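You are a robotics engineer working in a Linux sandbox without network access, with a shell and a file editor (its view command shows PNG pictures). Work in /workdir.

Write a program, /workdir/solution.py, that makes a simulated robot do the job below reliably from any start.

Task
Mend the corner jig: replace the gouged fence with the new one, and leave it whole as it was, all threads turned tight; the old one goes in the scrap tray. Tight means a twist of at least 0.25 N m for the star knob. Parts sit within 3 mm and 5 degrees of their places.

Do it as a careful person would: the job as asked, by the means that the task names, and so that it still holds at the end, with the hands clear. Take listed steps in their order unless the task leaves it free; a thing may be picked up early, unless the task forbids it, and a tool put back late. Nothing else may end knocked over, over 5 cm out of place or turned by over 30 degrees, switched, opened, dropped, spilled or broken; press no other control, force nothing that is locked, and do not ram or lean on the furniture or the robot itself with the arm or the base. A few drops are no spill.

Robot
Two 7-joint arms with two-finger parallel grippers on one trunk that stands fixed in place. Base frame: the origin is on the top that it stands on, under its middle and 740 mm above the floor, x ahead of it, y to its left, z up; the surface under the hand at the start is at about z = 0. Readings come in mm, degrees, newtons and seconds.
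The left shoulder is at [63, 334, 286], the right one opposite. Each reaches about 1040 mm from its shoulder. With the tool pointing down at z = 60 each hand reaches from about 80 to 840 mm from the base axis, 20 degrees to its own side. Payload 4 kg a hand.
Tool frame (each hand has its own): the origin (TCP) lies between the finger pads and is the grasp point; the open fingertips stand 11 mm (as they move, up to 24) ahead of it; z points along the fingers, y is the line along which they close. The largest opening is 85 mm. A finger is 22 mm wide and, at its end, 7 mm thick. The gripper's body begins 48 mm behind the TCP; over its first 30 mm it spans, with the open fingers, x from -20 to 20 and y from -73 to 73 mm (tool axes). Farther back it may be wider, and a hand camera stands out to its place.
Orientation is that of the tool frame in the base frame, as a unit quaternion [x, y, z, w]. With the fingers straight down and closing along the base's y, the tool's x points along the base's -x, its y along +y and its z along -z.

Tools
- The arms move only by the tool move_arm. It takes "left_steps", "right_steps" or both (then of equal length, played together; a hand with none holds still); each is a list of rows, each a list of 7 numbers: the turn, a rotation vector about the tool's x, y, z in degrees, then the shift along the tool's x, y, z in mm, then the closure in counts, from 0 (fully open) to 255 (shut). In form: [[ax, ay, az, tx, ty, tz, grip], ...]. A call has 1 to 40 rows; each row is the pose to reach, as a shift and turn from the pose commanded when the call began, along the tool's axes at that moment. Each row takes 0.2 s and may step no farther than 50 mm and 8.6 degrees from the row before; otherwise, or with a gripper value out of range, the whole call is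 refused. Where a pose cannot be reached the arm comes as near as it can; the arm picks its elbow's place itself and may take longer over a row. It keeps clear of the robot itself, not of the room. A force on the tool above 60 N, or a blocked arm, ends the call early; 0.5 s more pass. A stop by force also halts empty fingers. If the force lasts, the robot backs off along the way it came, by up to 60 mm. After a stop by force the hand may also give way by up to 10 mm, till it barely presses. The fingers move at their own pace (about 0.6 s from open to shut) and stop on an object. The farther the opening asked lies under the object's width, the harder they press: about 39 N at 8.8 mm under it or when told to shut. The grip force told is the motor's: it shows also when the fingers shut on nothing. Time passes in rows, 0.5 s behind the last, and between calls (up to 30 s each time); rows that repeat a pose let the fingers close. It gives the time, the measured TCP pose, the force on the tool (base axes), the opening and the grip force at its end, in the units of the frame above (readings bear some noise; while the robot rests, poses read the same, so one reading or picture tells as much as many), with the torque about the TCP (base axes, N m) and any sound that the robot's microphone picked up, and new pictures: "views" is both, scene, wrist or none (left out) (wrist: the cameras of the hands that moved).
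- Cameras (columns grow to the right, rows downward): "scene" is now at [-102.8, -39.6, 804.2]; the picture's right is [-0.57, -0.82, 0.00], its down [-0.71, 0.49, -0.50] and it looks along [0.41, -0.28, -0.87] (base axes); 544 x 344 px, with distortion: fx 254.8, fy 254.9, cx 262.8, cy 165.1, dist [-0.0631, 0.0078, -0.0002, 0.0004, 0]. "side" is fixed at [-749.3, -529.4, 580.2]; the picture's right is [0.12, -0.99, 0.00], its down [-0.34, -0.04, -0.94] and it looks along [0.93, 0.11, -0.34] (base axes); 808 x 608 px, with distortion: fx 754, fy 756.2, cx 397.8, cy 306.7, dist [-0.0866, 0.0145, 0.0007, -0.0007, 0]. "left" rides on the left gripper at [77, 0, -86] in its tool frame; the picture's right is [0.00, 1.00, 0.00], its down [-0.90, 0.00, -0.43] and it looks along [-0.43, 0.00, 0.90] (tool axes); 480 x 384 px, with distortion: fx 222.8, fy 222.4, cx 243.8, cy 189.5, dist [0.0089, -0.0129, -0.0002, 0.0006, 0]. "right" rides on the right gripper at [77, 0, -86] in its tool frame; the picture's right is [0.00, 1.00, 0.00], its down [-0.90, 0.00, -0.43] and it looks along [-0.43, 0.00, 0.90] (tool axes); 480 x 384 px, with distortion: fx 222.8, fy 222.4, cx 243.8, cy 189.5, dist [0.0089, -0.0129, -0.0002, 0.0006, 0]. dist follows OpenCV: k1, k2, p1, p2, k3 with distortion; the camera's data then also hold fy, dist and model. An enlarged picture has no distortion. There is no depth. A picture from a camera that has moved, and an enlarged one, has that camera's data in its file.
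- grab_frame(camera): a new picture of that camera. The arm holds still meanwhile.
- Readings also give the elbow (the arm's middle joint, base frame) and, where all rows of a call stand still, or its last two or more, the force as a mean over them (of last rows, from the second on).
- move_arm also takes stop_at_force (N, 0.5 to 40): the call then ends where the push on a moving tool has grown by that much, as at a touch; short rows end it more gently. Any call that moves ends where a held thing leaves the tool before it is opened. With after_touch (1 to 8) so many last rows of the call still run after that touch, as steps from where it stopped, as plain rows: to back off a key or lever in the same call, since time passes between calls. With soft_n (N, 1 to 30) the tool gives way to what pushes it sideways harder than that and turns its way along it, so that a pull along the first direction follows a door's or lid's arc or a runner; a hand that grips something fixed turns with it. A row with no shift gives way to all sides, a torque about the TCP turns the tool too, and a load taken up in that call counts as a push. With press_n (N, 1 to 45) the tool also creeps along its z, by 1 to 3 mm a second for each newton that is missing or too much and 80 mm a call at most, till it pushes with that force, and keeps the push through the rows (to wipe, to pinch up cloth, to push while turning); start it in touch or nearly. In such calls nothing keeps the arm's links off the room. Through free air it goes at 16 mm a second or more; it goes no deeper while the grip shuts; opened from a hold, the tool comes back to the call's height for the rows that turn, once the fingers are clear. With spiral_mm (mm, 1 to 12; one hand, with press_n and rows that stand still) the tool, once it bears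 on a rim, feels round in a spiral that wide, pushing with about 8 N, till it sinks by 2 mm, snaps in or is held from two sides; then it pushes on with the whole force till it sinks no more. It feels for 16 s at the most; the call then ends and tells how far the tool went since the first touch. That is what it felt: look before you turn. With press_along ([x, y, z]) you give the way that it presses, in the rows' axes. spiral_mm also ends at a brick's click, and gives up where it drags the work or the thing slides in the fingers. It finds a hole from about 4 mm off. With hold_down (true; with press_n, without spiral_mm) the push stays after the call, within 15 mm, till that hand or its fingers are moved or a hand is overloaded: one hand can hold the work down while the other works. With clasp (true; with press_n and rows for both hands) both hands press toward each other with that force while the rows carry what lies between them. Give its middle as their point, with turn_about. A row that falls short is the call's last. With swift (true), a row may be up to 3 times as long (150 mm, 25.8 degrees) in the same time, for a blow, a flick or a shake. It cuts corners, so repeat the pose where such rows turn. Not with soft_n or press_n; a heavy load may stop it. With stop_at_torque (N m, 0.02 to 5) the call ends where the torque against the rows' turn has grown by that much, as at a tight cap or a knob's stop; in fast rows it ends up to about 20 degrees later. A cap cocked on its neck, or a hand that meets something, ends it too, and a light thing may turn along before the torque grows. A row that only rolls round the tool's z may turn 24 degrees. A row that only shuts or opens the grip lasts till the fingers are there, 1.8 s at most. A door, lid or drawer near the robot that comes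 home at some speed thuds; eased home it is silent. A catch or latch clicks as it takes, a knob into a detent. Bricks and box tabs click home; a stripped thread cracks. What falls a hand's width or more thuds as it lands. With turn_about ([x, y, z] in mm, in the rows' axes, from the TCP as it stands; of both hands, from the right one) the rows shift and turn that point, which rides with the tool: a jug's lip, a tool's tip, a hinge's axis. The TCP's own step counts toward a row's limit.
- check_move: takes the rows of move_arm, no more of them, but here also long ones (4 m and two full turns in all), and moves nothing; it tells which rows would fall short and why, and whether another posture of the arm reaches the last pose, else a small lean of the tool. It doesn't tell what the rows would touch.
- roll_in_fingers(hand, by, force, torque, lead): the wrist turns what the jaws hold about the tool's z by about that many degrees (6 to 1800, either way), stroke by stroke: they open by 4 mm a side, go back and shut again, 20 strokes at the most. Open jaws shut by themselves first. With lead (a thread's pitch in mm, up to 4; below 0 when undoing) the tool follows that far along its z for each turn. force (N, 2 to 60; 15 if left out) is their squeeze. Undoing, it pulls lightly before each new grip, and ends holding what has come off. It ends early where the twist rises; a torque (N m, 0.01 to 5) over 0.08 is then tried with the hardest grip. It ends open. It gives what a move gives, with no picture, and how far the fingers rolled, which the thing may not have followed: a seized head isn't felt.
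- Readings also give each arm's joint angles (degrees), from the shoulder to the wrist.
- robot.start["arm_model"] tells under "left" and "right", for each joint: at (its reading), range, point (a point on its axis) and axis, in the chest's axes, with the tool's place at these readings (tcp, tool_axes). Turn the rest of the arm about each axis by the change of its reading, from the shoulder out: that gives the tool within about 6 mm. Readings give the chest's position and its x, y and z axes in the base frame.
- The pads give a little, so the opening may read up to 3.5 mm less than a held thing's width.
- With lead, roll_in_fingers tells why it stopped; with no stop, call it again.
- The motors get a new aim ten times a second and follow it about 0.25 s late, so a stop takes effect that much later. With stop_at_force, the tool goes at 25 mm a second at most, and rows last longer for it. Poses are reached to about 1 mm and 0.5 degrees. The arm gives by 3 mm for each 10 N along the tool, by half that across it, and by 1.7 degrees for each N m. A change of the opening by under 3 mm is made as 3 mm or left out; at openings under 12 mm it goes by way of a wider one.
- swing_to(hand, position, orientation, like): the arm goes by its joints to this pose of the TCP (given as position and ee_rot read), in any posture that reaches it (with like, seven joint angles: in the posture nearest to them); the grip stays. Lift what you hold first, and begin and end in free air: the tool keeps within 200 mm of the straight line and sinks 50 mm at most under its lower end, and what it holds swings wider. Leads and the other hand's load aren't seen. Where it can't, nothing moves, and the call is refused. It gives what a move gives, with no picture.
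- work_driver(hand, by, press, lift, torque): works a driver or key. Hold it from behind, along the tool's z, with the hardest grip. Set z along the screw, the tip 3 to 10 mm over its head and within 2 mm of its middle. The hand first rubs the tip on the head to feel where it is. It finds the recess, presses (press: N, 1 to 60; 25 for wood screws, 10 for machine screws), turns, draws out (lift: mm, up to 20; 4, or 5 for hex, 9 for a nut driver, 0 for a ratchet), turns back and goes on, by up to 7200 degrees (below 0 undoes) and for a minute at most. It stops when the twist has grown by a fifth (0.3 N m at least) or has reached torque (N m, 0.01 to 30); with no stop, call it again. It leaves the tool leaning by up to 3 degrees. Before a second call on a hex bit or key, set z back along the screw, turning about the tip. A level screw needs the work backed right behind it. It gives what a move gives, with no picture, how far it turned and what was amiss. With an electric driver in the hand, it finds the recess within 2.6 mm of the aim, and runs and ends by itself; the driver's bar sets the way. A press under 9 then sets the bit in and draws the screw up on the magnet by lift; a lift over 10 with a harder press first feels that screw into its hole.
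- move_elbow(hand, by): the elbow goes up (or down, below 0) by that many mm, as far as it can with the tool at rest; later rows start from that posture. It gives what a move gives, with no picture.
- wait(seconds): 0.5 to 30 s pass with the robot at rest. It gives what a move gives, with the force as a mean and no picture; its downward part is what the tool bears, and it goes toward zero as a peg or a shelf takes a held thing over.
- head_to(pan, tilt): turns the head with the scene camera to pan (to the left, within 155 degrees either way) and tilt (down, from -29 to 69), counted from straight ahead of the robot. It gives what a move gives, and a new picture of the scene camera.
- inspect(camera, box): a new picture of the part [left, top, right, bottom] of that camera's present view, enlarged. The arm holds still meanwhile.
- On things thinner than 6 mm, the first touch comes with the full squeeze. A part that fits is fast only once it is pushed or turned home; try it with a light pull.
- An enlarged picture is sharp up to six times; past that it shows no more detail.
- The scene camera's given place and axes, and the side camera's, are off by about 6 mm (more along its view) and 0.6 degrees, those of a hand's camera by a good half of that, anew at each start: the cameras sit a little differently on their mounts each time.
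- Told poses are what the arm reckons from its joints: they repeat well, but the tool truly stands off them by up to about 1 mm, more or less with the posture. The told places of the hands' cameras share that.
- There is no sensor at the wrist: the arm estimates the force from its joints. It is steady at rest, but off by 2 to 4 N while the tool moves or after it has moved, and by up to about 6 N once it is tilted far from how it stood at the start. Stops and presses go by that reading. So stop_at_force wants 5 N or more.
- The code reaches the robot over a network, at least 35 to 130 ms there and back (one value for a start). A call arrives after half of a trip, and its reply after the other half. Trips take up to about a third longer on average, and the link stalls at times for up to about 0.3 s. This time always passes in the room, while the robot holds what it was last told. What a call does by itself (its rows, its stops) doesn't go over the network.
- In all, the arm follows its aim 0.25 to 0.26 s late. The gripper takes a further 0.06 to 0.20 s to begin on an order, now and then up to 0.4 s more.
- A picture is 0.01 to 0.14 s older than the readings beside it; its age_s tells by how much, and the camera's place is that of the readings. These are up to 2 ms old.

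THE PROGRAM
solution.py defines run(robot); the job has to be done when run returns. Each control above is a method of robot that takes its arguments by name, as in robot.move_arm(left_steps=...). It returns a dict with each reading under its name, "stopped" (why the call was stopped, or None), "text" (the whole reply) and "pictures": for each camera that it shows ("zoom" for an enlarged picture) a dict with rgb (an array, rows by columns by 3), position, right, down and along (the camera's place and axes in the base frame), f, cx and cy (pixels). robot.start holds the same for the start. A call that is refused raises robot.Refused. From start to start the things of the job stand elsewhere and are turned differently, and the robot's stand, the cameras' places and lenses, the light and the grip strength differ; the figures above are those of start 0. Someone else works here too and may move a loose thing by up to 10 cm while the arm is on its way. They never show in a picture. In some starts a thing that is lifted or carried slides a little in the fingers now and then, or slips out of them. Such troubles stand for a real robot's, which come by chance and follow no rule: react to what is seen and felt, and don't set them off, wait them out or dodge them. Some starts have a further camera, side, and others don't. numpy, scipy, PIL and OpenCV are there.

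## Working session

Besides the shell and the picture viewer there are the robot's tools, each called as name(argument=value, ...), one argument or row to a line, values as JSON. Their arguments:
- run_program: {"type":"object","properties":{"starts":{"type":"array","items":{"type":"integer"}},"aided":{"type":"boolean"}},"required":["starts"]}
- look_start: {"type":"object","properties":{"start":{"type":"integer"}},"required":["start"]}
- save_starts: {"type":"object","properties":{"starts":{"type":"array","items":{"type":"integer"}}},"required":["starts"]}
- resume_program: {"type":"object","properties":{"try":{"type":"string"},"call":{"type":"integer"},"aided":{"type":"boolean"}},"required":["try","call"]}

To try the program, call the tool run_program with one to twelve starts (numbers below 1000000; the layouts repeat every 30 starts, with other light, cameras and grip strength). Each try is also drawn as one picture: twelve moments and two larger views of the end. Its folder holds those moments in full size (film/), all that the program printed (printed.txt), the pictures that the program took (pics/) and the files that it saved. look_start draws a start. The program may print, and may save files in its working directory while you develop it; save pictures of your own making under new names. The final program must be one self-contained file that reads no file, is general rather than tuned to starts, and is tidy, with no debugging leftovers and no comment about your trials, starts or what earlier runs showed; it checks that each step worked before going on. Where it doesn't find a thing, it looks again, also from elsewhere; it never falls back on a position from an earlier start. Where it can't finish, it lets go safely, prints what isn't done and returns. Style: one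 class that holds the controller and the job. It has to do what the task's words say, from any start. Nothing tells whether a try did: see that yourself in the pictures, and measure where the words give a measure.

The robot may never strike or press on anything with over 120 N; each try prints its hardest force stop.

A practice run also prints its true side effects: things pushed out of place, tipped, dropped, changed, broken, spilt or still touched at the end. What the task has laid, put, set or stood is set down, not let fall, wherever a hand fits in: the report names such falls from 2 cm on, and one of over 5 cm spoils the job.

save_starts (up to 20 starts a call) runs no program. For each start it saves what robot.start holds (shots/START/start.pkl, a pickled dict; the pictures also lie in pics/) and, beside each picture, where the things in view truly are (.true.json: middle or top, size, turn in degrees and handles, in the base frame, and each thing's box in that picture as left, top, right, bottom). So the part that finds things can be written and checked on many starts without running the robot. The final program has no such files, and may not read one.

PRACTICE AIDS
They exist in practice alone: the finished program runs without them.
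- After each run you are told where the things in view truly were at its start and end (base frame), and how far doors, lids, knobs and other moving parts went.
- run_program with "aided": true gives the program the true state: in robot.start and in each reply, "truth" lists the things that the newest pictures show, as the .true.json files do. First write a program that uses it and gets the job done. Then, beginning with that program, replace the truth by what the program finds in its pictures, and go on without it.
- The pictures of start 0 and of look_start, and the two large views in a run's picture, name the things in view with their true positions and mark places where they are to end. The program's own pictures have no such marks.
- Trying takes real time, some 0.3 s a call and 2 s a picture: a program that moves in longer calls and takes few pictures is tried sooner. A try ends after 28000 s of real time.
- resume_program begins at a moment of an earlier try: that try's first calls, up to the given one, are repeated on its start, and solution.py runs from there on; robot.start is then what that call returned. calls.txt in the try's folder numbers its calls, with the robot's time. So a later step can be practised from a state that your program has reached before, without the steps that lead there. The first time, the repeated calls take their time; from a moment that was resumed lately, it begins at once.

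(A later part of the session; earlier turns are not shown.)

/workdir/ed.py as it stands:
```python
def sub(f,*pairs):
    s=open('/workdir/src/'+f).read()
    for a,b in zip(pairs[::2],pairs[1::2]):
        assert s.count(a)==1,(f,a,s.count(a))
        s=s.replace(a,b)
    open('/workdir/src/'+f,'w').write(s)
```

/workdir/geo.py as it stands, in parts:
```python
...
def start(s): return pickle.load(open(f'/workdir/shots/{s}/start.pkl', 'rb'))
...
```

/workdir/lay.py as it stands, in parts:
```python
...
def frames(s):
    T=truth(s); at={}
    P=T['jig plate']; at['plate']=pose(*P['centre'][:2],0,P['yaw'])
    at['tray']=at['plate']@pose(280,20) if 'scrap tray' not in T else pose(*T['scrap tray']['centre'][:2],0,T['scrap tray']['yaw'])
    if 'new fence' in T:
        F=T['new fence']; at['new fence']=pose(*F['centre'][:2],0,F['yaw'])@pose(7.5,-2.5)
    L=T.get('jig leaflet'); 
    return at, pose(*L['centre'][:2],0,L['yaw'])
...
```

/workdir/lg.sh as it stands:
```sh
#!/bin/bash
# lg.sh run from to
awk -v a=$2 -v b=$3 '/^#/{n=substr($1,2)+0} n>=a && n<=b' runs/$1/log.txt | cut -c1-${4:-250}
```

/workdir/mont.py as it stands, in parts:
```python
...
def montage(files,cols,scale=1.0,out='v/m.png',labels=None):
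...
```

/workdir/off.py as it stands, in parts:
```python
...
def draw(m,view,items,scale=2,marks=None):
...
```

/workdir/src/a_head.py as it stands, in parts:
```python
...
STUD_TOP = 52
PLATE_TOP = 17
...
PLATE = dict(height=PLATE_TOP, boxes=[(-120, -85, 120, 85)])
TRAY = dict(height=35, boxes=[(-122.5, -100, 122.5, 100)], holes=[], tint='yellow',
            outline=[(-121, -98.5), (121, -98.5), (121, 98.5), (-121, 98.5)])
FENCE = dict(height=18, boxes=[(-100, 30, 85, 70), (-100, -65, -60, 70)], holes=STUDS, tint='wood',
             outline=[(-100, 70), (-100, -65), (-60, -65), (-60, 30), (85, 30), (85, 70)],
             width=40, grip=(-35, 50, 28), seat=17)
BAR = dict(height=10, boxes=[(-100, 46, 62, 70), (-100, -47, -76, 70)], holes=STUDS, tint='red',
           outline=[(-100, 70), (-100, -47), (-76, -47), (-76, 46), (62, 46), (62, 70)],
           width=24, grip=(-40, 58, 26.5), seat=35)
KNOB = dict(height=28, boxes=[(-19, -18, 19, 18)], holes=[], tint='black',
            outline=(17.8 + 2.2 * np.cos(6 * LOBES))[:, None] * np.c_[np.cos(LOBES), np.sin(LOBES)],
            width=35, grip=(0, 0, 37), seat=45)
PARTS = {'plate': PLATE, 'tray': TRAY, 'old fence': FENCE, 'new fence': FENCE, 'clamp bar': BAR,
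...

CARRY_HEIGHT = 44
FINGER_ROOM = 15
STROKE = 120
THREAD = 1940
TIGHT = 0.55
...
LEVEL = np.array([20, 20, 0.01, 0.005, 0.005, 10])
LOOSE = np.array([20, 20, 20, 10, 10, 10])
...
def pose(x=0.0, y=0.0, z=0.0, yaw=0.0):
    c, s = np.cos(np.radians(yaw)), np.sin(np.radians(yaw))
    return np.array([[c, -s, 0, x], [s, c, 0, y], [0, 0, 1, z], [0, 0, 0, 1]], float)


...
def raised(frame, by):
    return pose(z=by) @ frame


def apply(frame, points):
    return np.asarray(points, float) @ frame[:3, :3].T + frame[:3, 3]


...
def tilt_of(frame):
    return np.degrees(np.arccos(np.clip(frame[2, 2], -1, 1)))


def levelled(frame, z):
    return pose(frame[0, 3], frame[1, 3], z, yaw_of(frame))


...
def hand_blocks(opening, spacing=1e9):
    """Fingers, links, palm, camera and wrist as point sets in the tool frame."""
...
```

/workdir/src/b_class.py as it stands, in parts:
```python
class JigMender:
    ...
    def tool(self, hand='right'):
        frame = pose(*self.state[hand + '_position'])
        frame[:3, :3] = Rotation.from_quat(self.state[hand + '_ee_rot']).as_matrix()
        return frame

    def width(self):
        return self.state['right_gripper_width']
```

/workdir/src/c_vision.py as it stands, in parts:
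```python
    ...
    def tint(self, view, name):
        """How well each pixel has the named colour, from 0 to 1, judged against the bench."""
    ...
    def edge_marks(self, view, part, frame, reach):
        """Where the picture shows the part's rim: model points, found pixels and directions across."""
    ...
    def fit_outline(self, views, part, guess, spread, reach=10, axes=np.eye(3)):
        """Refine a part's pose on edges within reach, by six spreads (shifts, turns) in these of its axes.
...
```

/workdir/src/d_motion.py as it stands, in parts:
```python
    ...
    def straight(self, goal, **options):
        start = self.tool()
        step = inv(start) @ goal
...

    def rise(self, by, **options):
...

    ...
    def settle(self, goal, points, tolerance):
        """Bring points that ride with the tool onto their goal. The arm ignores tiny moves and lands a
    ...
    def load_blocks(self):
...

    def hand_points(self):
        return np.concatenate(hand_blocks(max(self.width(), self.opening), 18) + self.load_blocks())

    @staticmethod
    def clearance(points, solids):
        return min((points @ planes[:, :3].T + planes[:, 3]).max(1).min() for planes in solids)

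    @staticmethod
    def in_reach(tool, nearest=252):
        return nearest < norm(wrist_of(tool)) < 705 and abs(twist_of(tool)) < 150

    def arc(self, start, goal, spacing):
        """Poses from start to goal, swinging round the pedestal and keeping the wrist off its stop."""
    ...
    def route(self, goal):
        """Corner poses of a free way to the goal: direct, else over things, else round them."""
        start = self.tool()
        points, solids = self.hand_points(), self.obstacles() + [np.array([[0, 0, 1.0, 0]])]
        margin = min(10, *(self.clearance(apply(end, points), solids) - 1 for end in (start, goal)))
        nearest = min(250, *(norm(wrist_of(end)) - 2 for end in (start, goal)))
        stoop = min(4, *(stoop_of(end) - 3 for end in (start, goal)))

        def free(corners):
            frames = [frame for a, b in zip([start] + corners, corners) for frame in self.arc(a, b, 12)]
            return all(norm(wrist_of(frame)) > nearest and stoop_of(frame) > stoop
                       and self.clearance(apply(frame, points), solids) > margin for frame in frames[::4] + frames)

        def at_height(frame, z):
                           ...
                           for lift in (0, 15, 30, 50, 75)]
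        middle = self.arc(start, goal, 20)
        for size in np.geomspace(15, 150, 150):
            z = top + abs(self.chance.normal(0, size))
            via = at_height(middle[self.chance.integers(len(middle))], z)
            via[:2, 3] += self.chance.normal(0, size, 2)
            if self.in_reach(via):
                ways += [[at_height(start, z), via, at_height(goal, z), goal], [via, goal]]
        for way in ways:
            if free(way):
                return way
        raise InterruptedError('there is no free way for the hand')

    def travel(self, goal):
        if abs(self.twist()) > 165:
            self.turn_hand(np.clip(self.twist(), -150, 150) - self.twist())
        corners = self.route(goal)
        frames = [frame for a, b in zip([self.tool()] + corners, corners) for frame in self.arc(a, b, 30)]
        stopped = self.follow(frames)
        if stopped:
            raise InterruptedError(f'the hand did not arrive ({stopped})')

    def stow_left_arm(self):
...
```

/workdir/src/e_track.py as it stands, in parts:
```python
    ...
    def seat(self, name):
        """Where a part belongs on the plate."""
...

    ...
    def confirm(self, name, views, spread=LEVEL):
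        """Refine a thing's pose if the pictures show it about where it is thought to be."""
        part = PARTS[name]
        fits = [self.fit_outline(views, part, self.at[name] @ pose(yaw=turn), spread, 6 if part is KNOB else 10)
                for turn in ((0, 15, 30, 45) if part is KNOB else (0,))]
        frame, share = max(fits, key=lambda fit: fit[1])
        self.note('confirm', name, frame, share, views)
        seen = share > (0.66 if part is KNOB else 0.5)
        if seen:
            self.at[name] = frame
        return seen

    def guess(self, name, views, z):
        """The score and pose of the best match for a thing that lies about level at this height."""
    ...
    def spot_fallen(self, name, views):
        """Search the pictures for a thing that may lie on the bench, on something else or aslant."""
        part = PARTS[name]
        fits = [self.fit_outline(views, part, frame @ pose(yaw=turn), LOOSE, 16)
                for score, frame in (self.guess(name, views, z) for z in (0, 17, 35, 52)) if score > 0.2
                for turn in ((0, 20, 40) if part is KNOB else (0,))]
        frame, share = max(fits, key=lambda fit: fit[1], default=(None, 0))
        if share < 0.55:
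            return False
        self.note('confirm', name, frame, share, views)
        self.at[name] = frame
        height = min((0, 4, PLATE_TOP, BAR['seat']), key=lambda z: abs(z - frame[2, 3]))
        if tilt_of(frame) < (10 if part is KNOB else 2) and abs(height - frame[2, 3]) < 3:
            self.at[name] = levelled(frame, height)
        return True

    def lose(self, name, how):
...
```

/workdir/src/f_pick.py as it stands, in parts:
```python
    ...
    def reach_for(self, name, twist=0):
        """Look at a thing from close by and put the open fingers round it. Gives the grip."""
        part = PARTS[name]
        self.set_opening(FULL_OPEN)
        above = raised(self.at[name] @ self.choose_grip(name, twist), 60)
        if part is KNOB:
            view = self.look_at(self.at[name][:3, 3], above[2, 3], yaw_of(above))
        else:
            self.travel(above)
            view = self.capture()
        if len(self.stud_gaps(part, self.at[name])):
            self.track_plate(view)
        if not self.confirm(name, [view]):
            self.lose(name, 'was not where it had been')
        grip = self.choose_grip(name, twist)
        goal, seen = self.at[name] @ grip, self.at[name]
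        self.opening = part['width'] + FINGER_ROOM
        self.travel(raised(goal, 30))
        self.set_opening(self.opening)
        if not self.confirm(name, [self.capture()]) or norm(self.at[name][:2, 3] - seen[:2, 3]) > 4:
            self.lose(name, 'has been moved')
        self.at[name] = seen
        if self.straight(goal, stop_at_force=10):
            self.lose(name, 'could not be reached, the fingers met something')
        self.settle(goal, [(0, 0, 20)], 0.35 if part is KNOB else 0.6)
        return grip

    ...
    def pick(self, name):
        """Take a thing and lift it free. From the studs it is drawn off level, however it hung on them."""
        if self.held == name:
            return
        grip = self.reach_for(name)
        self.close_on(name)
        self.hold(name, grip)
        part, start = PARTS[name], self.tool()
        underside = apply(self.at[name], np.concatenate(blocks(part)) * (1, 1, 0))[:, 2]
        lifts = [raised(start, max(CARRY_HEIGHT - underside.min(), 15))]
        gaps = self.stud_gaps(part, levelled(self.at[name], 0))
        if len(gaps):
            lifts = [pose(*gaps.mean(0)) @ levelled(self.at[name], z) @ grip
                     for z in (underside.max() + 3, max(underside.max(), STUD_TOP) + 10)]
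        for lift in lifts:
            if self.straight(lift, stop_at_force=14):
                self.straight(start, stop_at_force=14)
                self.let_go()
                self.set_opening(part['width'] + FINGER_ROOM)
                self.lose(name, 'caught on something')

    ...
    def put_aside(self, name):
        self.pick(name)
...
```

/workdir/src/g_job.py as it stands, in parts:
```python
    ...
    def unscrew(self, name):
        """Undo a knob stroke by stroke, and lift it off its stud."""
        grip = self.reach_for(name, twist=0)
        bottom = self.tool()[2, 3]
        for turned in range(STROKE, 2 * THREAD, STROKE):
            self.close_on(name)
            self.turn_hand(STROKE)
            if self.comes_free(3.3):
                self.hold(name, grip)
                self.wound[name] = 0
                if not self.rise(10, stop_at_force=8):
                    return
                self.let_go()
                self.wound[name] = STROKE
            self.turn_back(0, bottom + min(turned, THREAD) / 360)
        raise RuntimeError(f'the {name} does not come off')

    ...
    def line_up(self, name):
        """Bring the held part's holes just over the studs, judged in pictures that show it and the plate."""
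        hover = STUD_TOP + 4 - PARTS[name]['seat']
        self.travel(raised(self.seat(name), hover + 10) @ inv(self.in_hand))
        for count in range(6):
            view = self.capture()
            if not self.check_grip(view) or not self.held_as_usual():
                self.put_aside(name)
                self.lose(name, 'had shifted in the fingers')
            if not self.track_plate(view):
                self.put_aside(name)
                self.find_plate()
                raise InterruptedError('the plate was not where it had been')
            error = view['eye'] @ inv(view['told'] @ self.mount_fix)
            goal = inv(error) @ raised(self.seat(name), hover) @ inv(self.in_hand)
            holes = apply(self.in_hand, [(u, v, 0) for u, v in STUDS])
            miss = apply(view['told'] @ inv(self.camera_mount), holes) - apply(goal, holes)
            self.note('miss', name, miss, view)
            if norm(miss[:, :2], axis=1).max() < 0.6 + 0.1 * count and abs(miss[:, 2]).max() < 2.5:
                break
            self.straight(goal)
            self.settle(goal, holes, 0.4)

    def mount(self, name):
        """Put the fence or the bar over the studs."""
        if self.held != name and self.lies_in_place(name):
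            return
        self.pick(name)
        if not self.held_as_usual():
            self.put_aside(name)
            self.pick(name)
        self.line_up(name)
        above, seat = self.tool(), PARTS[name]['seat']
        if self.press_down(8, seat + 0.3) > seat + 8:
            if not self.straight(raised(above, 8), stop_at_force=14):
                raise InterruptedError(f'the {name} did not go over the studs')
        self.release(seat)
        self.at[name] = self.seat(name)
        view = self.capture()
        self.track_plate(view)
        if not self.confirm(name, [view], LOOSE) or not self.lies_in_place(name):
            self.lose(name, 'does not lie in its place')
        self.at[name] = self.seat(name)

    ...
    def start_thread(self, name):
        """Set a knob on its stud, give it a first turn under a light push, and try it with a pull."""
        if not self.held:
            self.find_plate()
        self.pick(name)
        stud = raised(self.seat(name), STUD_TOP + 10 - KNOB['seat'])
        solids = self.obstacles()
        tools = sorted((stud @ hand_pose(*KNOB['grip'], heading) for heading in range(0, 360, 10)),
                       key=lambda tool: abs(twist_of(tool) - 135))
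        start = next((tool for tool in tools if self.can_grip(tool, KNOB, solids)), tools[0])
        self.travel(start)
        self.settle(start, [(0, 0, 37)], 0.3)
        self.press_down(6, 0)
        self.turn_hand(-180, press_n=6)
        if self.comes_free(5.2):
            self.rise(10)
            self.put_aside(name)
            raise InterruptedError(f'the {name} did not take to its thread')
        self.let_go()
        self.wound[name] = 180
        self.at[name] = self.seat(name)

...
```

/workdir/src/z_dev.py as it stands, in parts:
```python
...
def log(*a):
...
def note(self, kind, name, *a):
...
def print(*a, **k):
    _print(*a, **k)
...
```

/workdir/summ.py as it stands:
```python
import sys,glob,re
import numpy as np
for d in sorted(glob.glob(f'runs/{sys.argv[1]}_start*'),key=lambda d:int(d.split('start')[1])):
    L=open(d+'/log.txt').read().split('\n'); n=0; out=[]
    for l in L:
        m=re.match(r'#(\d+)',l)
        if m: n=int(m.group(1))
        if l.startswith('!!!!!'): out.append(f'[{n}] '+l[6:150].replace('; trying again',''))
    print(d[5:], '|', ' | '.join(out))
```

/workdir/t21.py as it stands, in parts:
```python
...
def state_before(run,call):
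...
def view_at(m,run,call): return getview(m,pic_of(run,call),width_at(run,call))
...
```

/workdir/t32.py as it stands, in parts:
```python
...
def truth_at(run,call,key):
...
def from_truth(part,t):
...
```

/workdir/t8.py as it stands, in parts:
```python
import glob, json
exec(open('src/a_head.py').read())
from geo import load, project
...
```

run_program(
  starts=[1,8,13,0],
  aided=true,
)

```text
start 1: the program ran to its end; ended at 589 s after 423 calls; force stops 0; side effects: none; picture: runs/020_start1/film.png
truly, at the start (base frame, mm): new fence middle [138.0, -199.0, 9.0], turned -60.0 degrees; clamp bar middle [356.0, -367.0, 40.0], turned -45.0 degrees; star knob middle [434.0, -379.0, 59.0], turned -45.0 degrees; star knob middle [278.0, -347.0, 59.0], turned -45.0 degrees; gouged fence middle [358.0, -381.0, 26.0], turned -45.0 degrees; scrap tray top [573.0, -572.0, 4.0], turned -45.0 degrees; jig leaflet middle [450.0, -163.0, 133.0], turned -43.0 degrees; jig plate middle [361.0, -388.0, 26.0], turned -45.0 degrees; scrap tray middle [573.0, -572.0, 18.0], turned -45.0 degrees
truly, at the end (base frame, mm): new fence middle [138.0, -199.0, 9.0], turned -60.0 degrees; clamp bar middle [362.0, -364.0, 40.0], turned -45.0 degrees; star knob middle [389.0, -500.0, 31.0], turned 15.0 degrees; star knob middle [284.0, -344.0, 59.0], turned -45.0 degrees; gouged fence middle [364.0, -378.0, 26.0], turned -45.0 degrees; scrap tray top [582.0, -583.0, 4.0], turned -42.0 degrees; jig plate middle [368.0, -385.0, 26.0], turned -45.0 degrees; scrap tray middle [582.0, -583.0, 18.0], turned -42.0 degrees; jig leaflet middle [450.0, -163.0, 133.0], turned -43.0 degrees
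the hand did not arrive (out of reach); trying again
the hand did not arrive (out of reach); trying again
the hand did not arrive (out of reach); trying again
the hand did not arrive (out of reach); trying again
the hand did not arrive (out of reach); trying again
the hand did not arrive (out of reach); trying again
The jig is mended and the gouged fence is in the scrap tray.

start 8: the program ran to its end; ended at 580 s after 409 calls; force stops 0; side effects: none; picture: runs/020_start8/film.png
truly, at the start (base frame, mm): new fence middle [260.0, -311.0, 9.0], turned -119.0 degrees; clamp bar middle [427.0, -437.0, 40.0], turned -45.0 degrees; star knob middle [505.0, -450.0, 59.0], turned -45.0 degrees; star knob middle [349.0, -418.0, 59.0], turned -45.0 degrees; gouged fence middle [428.0, -452.0, 26.0], turned -45.0 degrees; scrap tray top [644.0, -643.0, 4.0], turned -45.0 degrees; jig plate middle [432.0, -459.0, 26.0], turned -45.0 degrees; jig leaflet middle [561.0, -191.0, 133.0], turned -53.0 degrees; scrap tray middle [644.0, -643.0, 18.0], turned -45.0 degrees
truly, at the end (base frame, mm): new fence middle [260.0, -311.0, 9.0], turned -119.0 degrees; clamp bar middle [427.0, -437.0, 40.0], turned -45.0 degrees; star knob middle [460.0, -571.0, 31.0], turned -105.0 degrees; star knob middle [349.0, -418.0, 59.0], turned -45.0 degrees; gouged fence middle [429.0, -452.0, 26.0], turned -45.0 degrees; scrap tray top [644.0, -643.0, 4.0], turned -45.0 degrees; jig plate middle [433.0, -459.0, 26.0], turned -45.0 degrees; scrap tray middle [644.0, -643.0, 18.0], turned -45.0 degrees; jig leaflet middle [561.0, -191.0, 133.0], turned -53.0 degrees
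The jig is mended and the gouged fence is in the scrap tray.

start 13: the program ran to its end; ended at 590 s after 402 calls; force stops 0; side effects: none; picture: runs/020_start13/film.png
truly, at the start (base frame, mm): new fence middle [189.0, -164.0, 9.0], turned 180.0 degrees; clamp bar middle [427.0, -437.0, 40.0], turned -45.0 degrees; star knob middle [505.0, -450.0, 59.0], turned -45.0 degrees; star knob middle [349.0, -418.0, 59.0], turned -45.0 degrees; gouged fence middle [429.0, -452.0, 26.0], turned -45.0 degrees; scrap tray top [644.0, -643.0, 4.0], turned -45.0 degrees; jig plate middle [432.0, -459.0, 26.0], turned -45.0 degrees; jig leaflet middle [642.0, -329.0, 133.0], turned -44.0 degrees; scrap tray middle [644.0, -643.0, 18.0], turned -45.0 degrees
truly, at the end (base frame, mm): new fence middle [189.0, -164.0, 9.0], turned 180.0 degrees; clamp bar middle [427.0, -438.0, 40.0], turned -45.0 degrees; star knob middle [461.0, -572.0, 31.0], turned -165.0 degrees; star knob middle [349.0, -418.0, 59.0], turned -45.0 degrees; gouged fence middle [428.0, -453.0, 26.0], turned -45.0 degrees; scrap tray top [644.0, -643.0, 4.0], turned -45.0 degrees; jig plate middle [432.0, -460.0, 26.0], turned -45.0 degrees; scrap tray middle [644.0, -643.0, 18.0], turned -45.0 degrees; jig leaflet middle [642.0, -329.0, 133.0], turned -44.0 degrees
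The jig is mended and the gouged fence is in the scrap tray.

start 0: the program ran to its end; ended at 545 s after 396 calls; force stops 0; side effects: none; picture: runs/020_start0/film.png
truly, at the start (base frame, mm): new fence middle [188.0, -196.0, 9.0], turned 3.0 degrees; clamp bar middle [356.0, -367.0, 40.0], turned -45.0 degrees; star knob middle [434.0, -379.0, 59.0], turned -45.0 degrees; star knob middle [278.0, -347.0, 59.0], turned -45.0 degrees; gouged fence middle [358.0, -381.0, 26.0], turned -45.0 degrees; scrap tray top [573.0, -572.0, 4.0], turned -45.0 degrees; jig plate middle [361.0, -388.0, 26.0], turned -45.0 degrees; scrap tray middle [573.0, -572.0, 18.0], turned -45.0 degrees; jig leaflet middle [641.0, -261.0, 133.0], turned -29.0 degrees
truly, at the end (base frame, mm): new fence middle [188.0, -196.0, 9.0], turned 3.0 degrees; clamp bar middle [356.0, -367.0, 40.0], turned -45.0 degrees; star knob middle [390.0, -501.0, 31.0], turned -105.0 degrees; star knob middle [278.0, -347.0, 59.0], turned -45.0 degrees; gouged fence middle [358.0, -382.0, 26.0], turned -45.0 degrees; scrap tray top [573.0, -572.0, 4.0], turned -45.0 degrees; jig plate middle [361.0, -389.0, 26.0], turned -45.0 degrees; scrap tray middle [573.0, -572.0, 18.0], turned -45.0 degrees; jig leaflet middle [641.0, -261.0, 133.0], turned -29.0 degrees
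The jig is mended and the gouged fence is in the scrap tray.
```

```bash
cd /workdir; python summ.py 020; n=$(grep -B12 -m1 "did not arrive" runs/020_start1/log.txt | grep -o "^#[0-9]*" | tail -1 | tr -d '#'); ./lg.sh 020_start1 $((n-22)) $((n+10)) 175 | grep -v "confirm\|grip\|TRUTH star"
```

```text
020_start0 | [394] The jig is mended and the gouged fence is in the scrap tray.
020_start1 | [327] the hand did not arrive (out of reach) | [328] the hand did not arrive (out of reach) | [332] the hand did not arrive (out of reach) | [333] the hand did not arrive (out of reach) | [334] the hand did not arrive (out of reach) | [335] the hand did not arrive (out of reach) | [421] The jig is mended and the gouged fence is in the scrap tray.
020_start8 | [407] The jig is mended and the gouged fence is in the scrap tray.
020_start13 | [400] The jig is mended and the gouged fence is in the scrap tray.
#305 t430 move 2x [  0.   0.  -0.   0.   0. -27. 255.] {'stop_at_force': 14} -> [ 389.2 -499.4   81.6] h135.0 l0.1 F [-0.3, -1.4, -1.5] w 34.4 J [-17  29  14 119  -6] 
#306 t432 move 8x [  -0.    -0.1   -0.1  -54.1 -117.6  -17.4  255. ]  -> [ 433.4 -377.2   98.5] h135.4 l0.1 F [0.5, -2.3, 0.9] w 34.4 J [  4  27  15 117 -26] 
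#307 t434 move 5x [  0.   0. -60.   0.   0.  -0. 255.]  -> [ 433.9 -377.3   98.4] h-164.9 l0.2 F [0.5, -0.9, -0.1] w 34.4 J [-17  28 -14 116  12] 
#308 t435 move 5x [  0.   0.  60.   0.   0.  -0. 255.]  -> [ 434.3 -378.    98.5] h135.2 l0.4 F [-0.5, -1.9, 0.3] w 34.4 J [  3  27  14 117 -27] 
#309 t437 move 8x [  0.4  -0.    0.1  54.5 118.1  18.3 255. ]  -> [ 388.8 -500.3   80.5] h135.3 l0.1 F [-0.1, -1.3, 1.7] w 34.4 J [-18  29  13 119  -6] 
#310 grab_frame
#311 t438 move 1x [ -0.    1.7   0.3  -2.   -1.   -0.  255. ]  -> [ 388.9 -497.3   80.5] h134.9 l1.9 F [2.2, -1.0, 0.4] w 34.4 J [-17  28  13 121  -7] 
#312 t440 move 2x [ -0.   -0.1  -0.2  -0.9   1.2  29.4 255. ] {'stop_at_force': 7} -> [ 388.3 -497.8   57.1] h134.8 l1.7 F [-0.5, -0.4, -1.5] w 34.4 J [-18  31  12 122  -6] st
#313 t441 move 1x [  0.   0.   0.   0.   0.   0. 109.]  -> [ 388.3 -497.8   57. ] h134.8 l1.7 F [-0.5, -0.7, -2.0] w 48.4 J [-18  31  12 122  -6] 
#314 t442 move 2x [  0.    0.   -0.    1.1   0.  -35.  109. ]  -> [ 387.9 -499.2   92.6] h134.8 l1.8 F [-1.2, -1.9, 1.1] w 48.4 J [-17  26  14 121  -8] 
===== hop
#315 t443 move 1x [0. 0. 0. 0. 0. 0. 0.]  -> [ 388.  -499.1   92.3] h134.8 l1.7 F [-0.5, -2.1, 1.3] w 85.2 J [-17  26  14 121  -8] 
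#316 t445 move 4x [  0.   -1.7  -0.  -74.4  -0.7 -24.    0. ]  -> [ 335.4 -445.4  113.8] h135.0 l0.3 F [-1.3, -2.1, 2.0] w 85.2 J [-12  18  15 130 -12] 
#317 grab_frame
#318 t446 move 4x [ -0.3  -0.   -0.2  75.8  -0.5  29.8 106. ]  -> [ 389.3 -498.6   83.7] h134.8 l0.4 F [0.0, -0.6, 0.2] w 49.2 J [-18  28  13 119  -6] 
#319 t447 move 1x [  0.   0.   0.   0.   0.   0. 106.]  -> [ 389.  -498.3   83.5] h134.8 l0.4 F [0.1, -0.7, 0.3] w 49.2 J [-18  28  13 119  -6] 
#320 grab_frame
#321 t449 move 2x [ -0.3   0.2  -0.3   0.7   0.   29.5 106. ] {'stop_at_force': 10} -> [ 389.7 -498.6   54.5] h135.2 l0.2 F [0.0, -0.3, 2.8] w 49.2 J [-19  32  12 120  -5] 
#322 t451 move 1x [  0.   0.   0.   0.   0.   0. 255.]  -> [ 389.8 -498.5   54.8] h135.7 l0.2 F [-0.5, -0.2, 2.5] w 34.4 J [-19  32  12 120  -5] 
#323 t453 move 2x [ -0.    0.    0.    0.    0.1 -27.  255. ] {'stop_at_force': 14} -> [ 389.4 -498.3   82.3] h135.7 l0.2 F [-0.2, 0.3, -1.1] w 34.4 J [-17  28  13 119  -6] 
#324 t455 move 8x [   0.2   -0.1    0.6  -52.  -117.3  -17.2  255. ]  -> [ 434.4 -378.4   97.9] h135.0 l0.5 F [-1.3, -3.8, 0.7] w 34.8 J [  2  27  14 117 -26] 
      TRUTH clamp bar [(357.0, -367.0, 40.0, -45.0, 0)]
      TRUTH gouged fence [(359.0, -382.0, 26.0, -45.0, 0)]
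      TRUTH jig plate [(362.0, -389.0, 26.0, -45.0, 0)]
#325 t456 move 5x [  0.   0. -60.   0.   0.  -0. 255.]  -> [ 435.1 -378.4   98.3] h-164.3 l0.3 F [-1.7, -2.2, -0.7] w 34.8 J [-16  28 -11 116  14] 
#326 t458 move 5x [  0.   0.  60.   0.   0.  -0. 255.]  -> [ 435.2 -378.5   98.1] h135.1 l0.2 F [-0.1, 0.1, -1.3] w 34.8 J [  3  27  15 117 -26] 
#327 t460 move 8x [  0.1   0.1  -0.   53.9 118.3  17.4 255. ]  -> [ 391.2 -493.8   97.6] h135.3 l1.0 F [-4.1, 16.7, 40.4] w 34.8 J [-17  27  14 118  -5] 
      TRUTH clamp bar [(334.0, -439.0, 40.0, -80.0, 0)]
      TRUTH gouged fence [(328.0, -451.0, 26.0, -80.0, 0)]
      TRUTH jig plate [(326.0, -459.0, 26.0, -80.0, 0)]
      TRUTH scrap tray [(580.0, -582.0, 18.0, -43.0, 0)]
!!!!! the hand did not arrive (out of reach); trying again
#328 t462 move 5x [  -1.     0.3    0.2  -50.9 -112.5    0.8  255. ]  -> [ 438.8 -397.5   96. ] h134.1 l2.3 F [-0.1, -22.0, 30.0] w 34.4 J [  4  28  17 117 -26] 
      TRUTH clamp bar [(365.0, -371.0, 40.0, -57.0, 0)]
      TRUTH gouged fence [(363.0, -386.0, 26.0, -57.0, 0)]
      TRUTH jig plate [(365.0, -393.0, 26.0, -57.0, 0)]
      TRUTH scrap tray [(582.0, -583.0, 18.0, -42.0, 0)]
!!!!! the hand did not arrive (out of reach); trying again
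#329 t462 move 1x [  1.   -2.   -1.  -17.2 -10.2  -3.8 255. ]  -> [ 435.7 -371.7   95.7] h135.3 l0.2 F [6.2, -11.8, 21.4] w 34.8 J [  5  28  15 117 -26] 
      TRUTH clamp bar [(359.0, -351.0, 40.0, -51.0, 0)]
      TRUTH gouged fence [(359.0, -366.0, 26.0, -51.0, 0)]
      TRUTH jig plate [(362.0, -373.0, 26.0, -51.0, 0)]
#330 t464 move 5x [  0.   0. -60.   0.   0.  -0. 255.]  -> [ 435.5 -371.4   95.8] h-164.8 l0.4 F [4.4, -10.7, 24.4] w 34.8 J [ -9  28  -3 116  20] 
#331 t466 move 5x [  0.   0.  60.   0.   0.  -0. 255.]  -> [ 435.6 -371.7   95.6] h135.6 l0.5 F [4.2, -9.7, 22.6] w 34.4 J [  4  27  14 117 -26] 
#332 t468 move 8x [ -0.5  -0.    0.5  57.3 124.1  13.5 255. ]  -> [ 394.2 -485.1   88.7] h136.0 l2.0 F [10.9, 21.9, 41.3] w 34.8 J [-18  28  12 119  -4] 
      TRUTH clamp bar [(331.0, -435.0, 40.0, -74.0, 0)]
      TRUTH gouged fence [(325.0, -449.0, 26.0, -74.0, 0)]
      TRUTH jig plate [(325.0, -457.0, 26.0, -74.0, 0)]
!!!!! the hand did not arrive (out of reach); trying again
#333 t470 move 7x [  -1.7    1.1    1.   -45.8 -105.1   -6.4  255. ]  -> [ 428.8 -397.1   87.5] h133.8 l1.8 F [0.8, -17.7, 23.1] w 34.8 J [  3  29  17 117 -26] 
      TRUTH clamp bar [(351.0, -377.0, 40.0, -51.0, 0)]
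      TRUTH gouged fence [(351.0, -391.0, 26.0, -51.0, 0)]
      TRUTH jig plate [(354.0, -399.0, 26.0, -51.0, 0)]
!!!!! the hand did not arrive (out of reach); trying again
#334 t471 move 1x [  1.7  -0.3  -1.2 -10.1 -16.7 -12.1 255. ]  -> [ 429.7 -373.    87.3] h135.3 l0.9 F [-0.1, -8.4, 1.6] w 34.8 J [  5  28  15 118 -27] 
      TRUTH clamp bar [(350.0, -361.0, 40.0, -45.0, 0)]
      TRUTH gouged fence [(352.0, -375.0, 26.0, -45.0, 0)]
      TRUTH jig plate [(356.0, -383.0, 26.0, -45.0, 0)]
!!!!! the hand did not arrive (out of reach); trying again
#335 t472 move 1x [  0.9   0.3   0.2   6.6   0.6 -11.7 255. ]  -> [ 431.1 -373.5   92.2] h135.3 l1.3 F [-1.1, 1.0, -18.2] w 34.8 J [  2  28  14 118 -24] 
      TRUTH clamp bar [(353.0, -361.0, 43.0, -44.0, 2)]
      TRUTH gouged fence [(355.0, -375.0, 29.0, -44.0, 2)]
      TRUTH jig plate [(359.0, -382.0, 29.0, -44.0, 2)]
!!!!! the hand did not arrive (out of reach); trying again
#336 t472 move 1x [ -1.    0.8   0.2   5.2   0.9  -6.9 255. ]  -> [ 436.3 -378.1  100.6] h134.7 l1.0 F [-1.7, -0.5, -15.7] w 34.8 J [  4  27  15 118 -26] 
      TRUTH clamp bar [(360.0, -365.0, 48.0, -46.0, 4)]
      TRUTH gouged fence [(362.0, -379.0, 34.0, -46.0, 4)]
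      TRUTH jig plate [(366.0, -386.0, 34.0, -46.0, 4)]
#337 t474 move 5x [  0.   0. -60.   0.   0.  -0. 255.]  -> [ 437.2 -377.9  105.7] h-165.1 l0.4 F [-0.4, -1.2, 1.2] w 34.8 J [-22  28 -20 115   8] 
      TRUTH clamp bar [(362.0, -364.0, 40.0, -45.0, 0)]
      TRUTH gouged fence [(364.0, -378.0, 26.0, -45.0, 0)]
      TRUTH jig plate [(368.0, -385.0, 26.0, -45.0, 0)]
```

```bash
cd /workdir && ./lg.sh 020_start1 322 326 175 | grep "TRUTH star\|^#"; cat > t37.py <<'EOF'
import re,glob,numpy as np
# slides from truth: height of held thing's centre against the TCP, call by call
for d in sorted(glob.glob('runs/020_start*')+glob.glob('runs/018_start*')+glob.glob('runs/017_start*')):
    out=[]; last=None
    for l in open(d+'/log.txt'):
        m=re.match(r'#(\d+) t(\d+) .*-> \[(.*?)\] h(\S+) .* w ([\d.]+) ',l)
        if m:
            n=int(m.group(1)); p=np.array(m.group(3).split(),float); h=np.radians(float(m.group(4))); w=float(m.group(5))
            if w>45: last=None
        if 'TRUTH star knob' in l and 33<w<36:
            t=min(eval(l.split('star knob')[1]),key=lambda t:np.hypot(*(p[:2]-t[:2])))
            r=np.array([(t[0]-p[0])*np.cos(h)+(t[1]-p[1])*np.sin(h),t[2]-p[2]+23])
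            if last is not None and np.linalg.norm(r-last)>2.3 and t[2]>45: out.append(f'{n}:{(r-last).round(0).astype(int).tolist()}t{t[4]}')
            last=r
    print(d[5:],*out[:14])
EOF
python t37.py; grep -h "grip \(old\|new\|clamp\)" runs/018_start*/log.txt runs/017_start13/log.txt runs/013_start*/log.txt | sed 's/centre.*share//' | tr -d '[]' | awk '{if (($5*$5+$7*$7>6)||$9>2.2) print}' | head -40
```

```text
#322 t451 move 1x [  0.   0.   0.   0.   0.   0. 255.]  -> [ 389.8 -498.5   54.8] h135.7 l0.2 F [-0.5, -0.2, 2.5] w 34.4 J [-19  32  12 120  -5] 
      TRUTH star knob [(389.0, -499.0, 31.0, 76.0, 0), (278.0, -347.0, 59.0, -45.0, 0)]
#323 t453 move 2x [ -0.    0.    0.    0.    0.1 -27.  255. ] {'stop_at_force': 14} -> [ 389.4 -498.3   82.3] h135.7 l0.2 F [-0.2, 0.3, -1.1] w 34.4 J [-17  28  13 119  -6] 
      TRUTH star knob [(389.0, -499.0, 58.0, 76.0, 0), (278.0, -347.0, 59.0, -45.0, 0)]
#324 t455 move 8x [   0.2   -0.1    0.6  -52.  -117.3  -17.2  255. ]  -> [ 434.4 -378.4   97.9] h135.0 l0.5 F [-1.3, -3.8, 0.7] w 34.8 J [  2  27  14 117 -26] 
      TRUTH star knob [(435.0, -380.0, 65.0, 75.0, 0), (279.0, -348.0, 59.0, -45.0, 0)]
#325 t456 move 5x [  0.   0. -60.   0.   0.  -0. 255.]  -> [ 435.1 -378.4   98.3] h-164.3 l0.3 F [-1.7, -2.2, -0.7] w 34.8 J [-16  28 -11 116  14] 
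      TRUTH star knob [(435.0, -379.0, 65.0, 75.0, 0), (278.0, -348.0, 59.0, -45.0, 0)]
#326 t458 move 5x [  0.   0.  60.   0.   0.  -0. 255.]  -> [ 435.2 -378.5   98.1] h135.1 l0.2 F [-0.1, 0.1, -1.3] w 34.8 J [  3  27  15 117 -26] 
      TRUTH star knob [(435.0, -379.0, 65.0, 14.0, 0), (278.0, -348.0, 59.0, -45.0, 0)]
017_start0
017_start1
017_start13 461:[-3, 0]t3 477:[1, -4]t1
017_start4
017_start6
017_start7 127:[0, -2]t0
017_start8
017_start9
018_start0 380:[0, -3]t0
018_start1
018_start14
018_start15
018_start16
018_start17
018_start3
018_start4
018_start6
018_start7
018_start8
018_start9
020_start0 195:[1, -3]t0 271:[0, -3]t0
020_start1 147:[0, -5]t0 185:[0, -4]t0 291:[0, -3]t0 309:[0, -3]t0 324:[-1, -9]t0 332:[1, 7]t0 414:[1, -2]t1
020_start13 186:[1, -4]t0
020_start8 400:[0, -4]t0
   grip new fence  1.00 -4.54  0.34  2.99 -0.03 12.3 
   grip new fence  0.98 -0.57 -0.29  4.81 -0.17  0.15
   grip new fence  0.89 -0.46 -0.19  5.76 -0.07  0.44
   grip new fence  0.92 -0.72 -0.41  4.77 -0.27  0.38
   grip new fence  0.81 -0.34 -0.26  5.44 -0.12  0.46
   grip new fence  0.83 -0.08  0.09  5.44 -0.13  0.49
   grip new fence  0.93  -4.88   0.28   3.43 179.8   11.64
   grip new fence  0.84  0.34  0.05  6.31 -0.17  0.99
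   grip new fence  0.83 -0.1  -0.17  5.47 -0.22  0.28
   grip new fence  0.93  0.53 -0.26  6.07 -0.05  1.1 
   grip new fence  0.86  0.11 -0.39  5.4  -0.25  0.29
   grip new fence  0.96  0.47 -0.14  6.07 -0.11  0.99
   grip new fence  0.79 -0.06 -0.23  5.18 -0.18  0.26
   grip new fence  0.97  0.99 -0.26  6.83  0.03  0.71
   grip new fence  0.98 1.02 0.12 6.65 0.02 0.94
   grip new fence  0.97 1.39 0.15 6.43 0.08 0.95
   grip new fence  0.97 1.73 0.14 6.19 0.07 1.08
   grip new fence  0.92   -4.86    0.24    2.57 -179.93   12.07
   grip new fence  0.95  -3.64  -0.18   3.14 179.98  12.07
   grip new fence  0.94   -4.24   -0.61    2.31 -179.81   12.13
   grip clamp bar  0.99  0.25 -0.    4.18  0.01  1.15
   grip old fence  0.84  4.03  0.06  2.6   0.12 11.96
   grip new fence  0.89   -9.44    0.07    7.73 -180.     29.79
   grip clamp bar  1.00 -1.07 -0.29  2.41  0.07  0.9 
   grip new fence  1.00 -5.35  0.16  3.08 -0.16 12.1 
   grip new fence  0.92  -3.76   0.04   9.28 179.86  12.87
   grip new fence  0.97  -4.52  -0.28   3.11 179.98  11.68
   grip new fence  0.92   -8.23    0.07    5.36 -179.82   23.93
   grip new fence  0.99 -45.5  -44.35  11.25 -90.01  11.94
   grip clamp bar  0.97  0.18  0.18  3.   -0.04  0.71
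   grip clamp bar  0.89  0.41  0.53  3.17 -0.1   0.63
   grip new fence  0.98 -1.2   0.2  -0.28 -0.04  2.81
   grip new fence  0.99 -1.53  0.15 -0.32 -0.    2.78
   grip new fence  0.95   -5.02   -0.34    2.98 -179.78   11.54
   grip new fence  0.95  1.57  0.58 -0.21  0.    2.24
```

```bash
cd /workdir && python - <<'EOF'
from ed import sub
sub('a_head.py', "CARRY_HEIGHT = 44\n", "CARRY_HEIGHT = 44\nOVER_STUDS = STUD_TOP + 23\nSAG = 12\n")
sub('d_motion.py',
"""    def hand_points(self):
        return np.concatenate(hand_blocks(max(self.width(), self.opening), 18) + self.load_blocks())

    @staticmethod
    def clearance(points, solids):
        return min((points @ planes[:, :3].T + planes[:, 3]).max(1).min() for planes in solids)
""",
"""    def hand_points(self):
        \"\"\"The hand with its load, which may slide down in the fingers on the way.\"\"\"
        load = [points + (0, 0, sag) for points in self.load_blocks() for sag in (0, SAG)]
        return np.concatenate(hand_blocks(max(self.width(), self.opening), 18) + load)

    @staticmethod
    def gaps(points, solids):
        return np.array([(points @ planes[:, :3].T + planes[:, 3]).max(1).min() for planes in solids])

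    def clearance(self, points, solids):
        return self.gaps(points, solids).min()
""",
"""        margin = min(10, *(self.clearance(apply(end, points), solids) - 1 for end in (start, goal)))
""",
"""        room = np.minimum(*(self.gaps(apply(end, points), solids) - 1 for end in (start, goal)))
""",
"""        def free(corners):
""", """        def free(corners, margins):
""",
"and self.clearance(apply(frame, points), solids) > margin for frame in frames[::4] + frames)",
"and all(self.gaps(apply(frame, points), solids) > margins) for frame in frames[::4] + frames)",
"""        for way in ways:
            if free(way):
                return way
""", """        for margin in (10, 3):
            for way in ways:
                if free(way, np.minimum(room, margin)):
                    return way
""",
"""        if stopped:
            raise InterruptedError(f'the hand did not arrive""", """        if stopped:
            self.rise(25, stop_at_force=14)
            raise InterruptedError(f'the hand did not arrive""")
sub('f_pick.py', "max(underside.max(), STUD_TOP) + 10)]", "max(underside.max() + 10, OVER_STUDS))]")
sub('g_job.py',
"if not self.rise(10, stop_at_force=8):", "if not self.rise(OVER_STUDS - STUD_TOP, stop_at_force=8):",
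"        self.travel(raised(self.seat(name), hover + 10) @ inv(self.in_hand))", "        self.travel(levelled(self.seat(name), OVER_STUDS) @ inv(self.in_hand))",
"            self.straight(goal)\n            self.settle(goal, holes, 0.4)", "            self.straight(goal, stop_at_force=10)\n            self.settle(goal, holes, 0.4)",
"        stud = raised(self.seat(name), STUD_TOP + 10 - KNOB['seat'])", "        stud = levelled(self.seat(name), STUD_TOP + 8)",
"""        self.travel(start)
        self.settle(start""", """        self.travel(raised(start, OVER_STUDS - stud[2, 3]))
        if self.straight(start, stop_at_force=7):
            start[2, 3] = self.tool()[2, 3] + 4
        self.settle(start""",
"""            self.rise(10)
            self.put_aside(name)""", """            self.rise(OVER_STUDS - STUD_TOP)
            self.put_aside(name)""",
"""            if not self.straight(raised(above, 8), stop_at_force=14):""", """            if not self.straight(raised(above, OVER_STUDS - STUD_TOP), stop_at_force=14):""")
sub('e_track.py',
"""        fits = [self.fit_outline(views, part, frame @ pose(yaw=turn), LOOSE, 16)
                for score, frame in (self.guess(name, views, z) for z in (0, 17, 35, 52)) if score > 0.2
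                for turn in ((0, 20, 40) if part is KNOB else (0,))]
        frame, share = max(fits, key=lambda fit: fit[1], default=(None, 0))
        if share < 0.55:
            return False
        self.note('confirm', name, frame, share, views)
        self.at[name] = frame
        height = min((0, 4, PLATE_TOP, BAR['seat']), key=lambda z: abs(z - frame[2, 3]))
        if tilt_of(frame) < (10 if part is KNOB else 2) and abs(height - frame[2, 3]) < 3:
            self.at[name] = levelled(frame, height)
        return True
""",
"""        guesses = [self.guess(name, views, z) for z in (0, 4, PLATE_TOP, BAR['seat'], KNOB['seat'], STUD_TOP)]
        guesses = [frame @ pose(yaw=turn) for score, frame in guesses if score > 0.2 for turn in part['turns']]
        level, loose = (max((self.fit_outline(views, part, frame, spread, 16) for frame in guesses),
                            key=lambda fit: fit[1], default=(None, 0)) for spread in (LEVEL, LOOSE))
        frame, share = level if level[1] > loose[1] - 0.12 else loose
        if share > part['sure']:
            self.note('confirm', name, frame, share, views)
            self.at[name] = frame
        return share > part['sure']
""",
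"""                for turn in ((0, 15, 30, 45) if part is KNOB else (0,))]
        frame, share = max(fits, key=lambda fit: fit[1])
        self.note('confirm', name, frame, share, views)
        seen = share > (0.66 if part is KNOB else 0.5)
        if seen:
            self.at[name] = frame
        return seen
""", """                for turn in part['turns']]
        frame, share = max(fits, key=lambda fit: fit[1])
        self.note('confirm', name, frame, share, views)
        if share > part['sure']:
            self.at[name] = frame
        return share > part['sure']
""")
sub('a_head.py',
"holes=[], tint='yellow',", "holes=[], tint='yellow', turns=[0], sure=0.5,",
"width=40, grip=(-35, 50, 28), seat=17)", "turns=[0], sure=0.5, width=40, grip=(-35, 50, 28), seat=17)",
"width=24, grip=(-40, 58, 26.5), seat=35)", "turns=[0], sure=0.5, width=24, grip=(-40, 58, 26.5), seat=35)",
"width=35, grip=(0, 0, 37), seat=45)", "turns=[0, 15, 30, 45], sure=0.66, width=35, grip=(0, 0, 37), seat=45)")
EOF
./build.sh; grep -h "confirm" runs/018_start*/log.txt | sed 's/centre.*share//' | awk '{k=$2" "$3; if($2=="tray"){k="tray";v=$3}else v=$4; a[k]=a[k]" "v} END{for(k in a){n=split(a[k],b," "); cmd="sort -n | head -14 | tr \"\\n\" \" \""; printf "%s (%d): ", k, n; fflush(); for(i=1;i<=n;i++) print b[i] | cmd; close(cmd); print ""}}'
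cat > t38.py <<'EOF'
from t32 import *
ims=[]
for run,call in [('018_start9',271),('018_start0',270)]:
    call=[int(f[-15:-12]) for f in sorted(glob.glob(f'runs/{run}/fit_*_confirm.jpg')) if abs(int(f[-15:-12])-call)<3][-1]
    m=state_before(run,call); v=view_at(m,run,call); m.held=None
    F=from_truth(FENCE,truth_at(run,call,'gouged fence')[0])
    pts,px,ac,sh=m.edge_marks(v,FENCE,F,2.5)
    ims+= [draw(m,v,[],2,px), cv2.resize(np.uint8(255*np.dstack([m.tint(v,'wood')]*3)),None,fx=2,fy=2)]
montage(ims,2,0.7,'v/m.png')
EOF
python t38.py
```

```text
1285 solution.py
near knob (65): 0.79 0.81 0.81 0.81 0.83 0.85 0.85 0.88 0.88 0.88 0.88 0.88 0.90 0.90 
far knob (82): 0.33 0.62 0.79 0.79 0.81 0.81 0.83 0.83 0.83 0.83 0.83 0.83 0.83 0.85 
clamp bar (89): 0.46 0.52 0.54 0.56 0.56 0.57 0.57 0.58 0.58 0.58 0.59 0.59 0.59 0.60 
old fence (41): 0.47 0.59 0.68 0.69 0.75 0.75 0.77 0.79 0.79 0.80 0.81 0.83 0.83 0.87 
new fence (62): 0.01 0.62 0.63 0.63 0.71 0.74 0.76 0.77 0.77 0.79 0.79 0.87 0.87 0.93 
tray (37): 0.73 0.80 0.90 0.91 0.92 0.94 0.94 0.95 0.96 0.98 0.98 0.98 0.98 0.98 Traceback (most recent call last):
  File "/workdir/t38.py", line 4, in <module>
    call=[int(f[-15:-12]) for f in sorted(glob.glob(f'runs/{run}/fit_*_confirm.jpg')) if abs(int(f[-15:-12])-call)<3][-1]
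         ~~~~~~~~~~~~~~~~~~~~~~~~~~~~~~~~~~~~~~~~~~~~~~~~~~~~~~~~~~~~~~~~~~~~~~~~~~~~~~~~~~~~~~~~~~~~~~~~~~~~~~~~~~~~^^^^
IndexError: list index out of range
```

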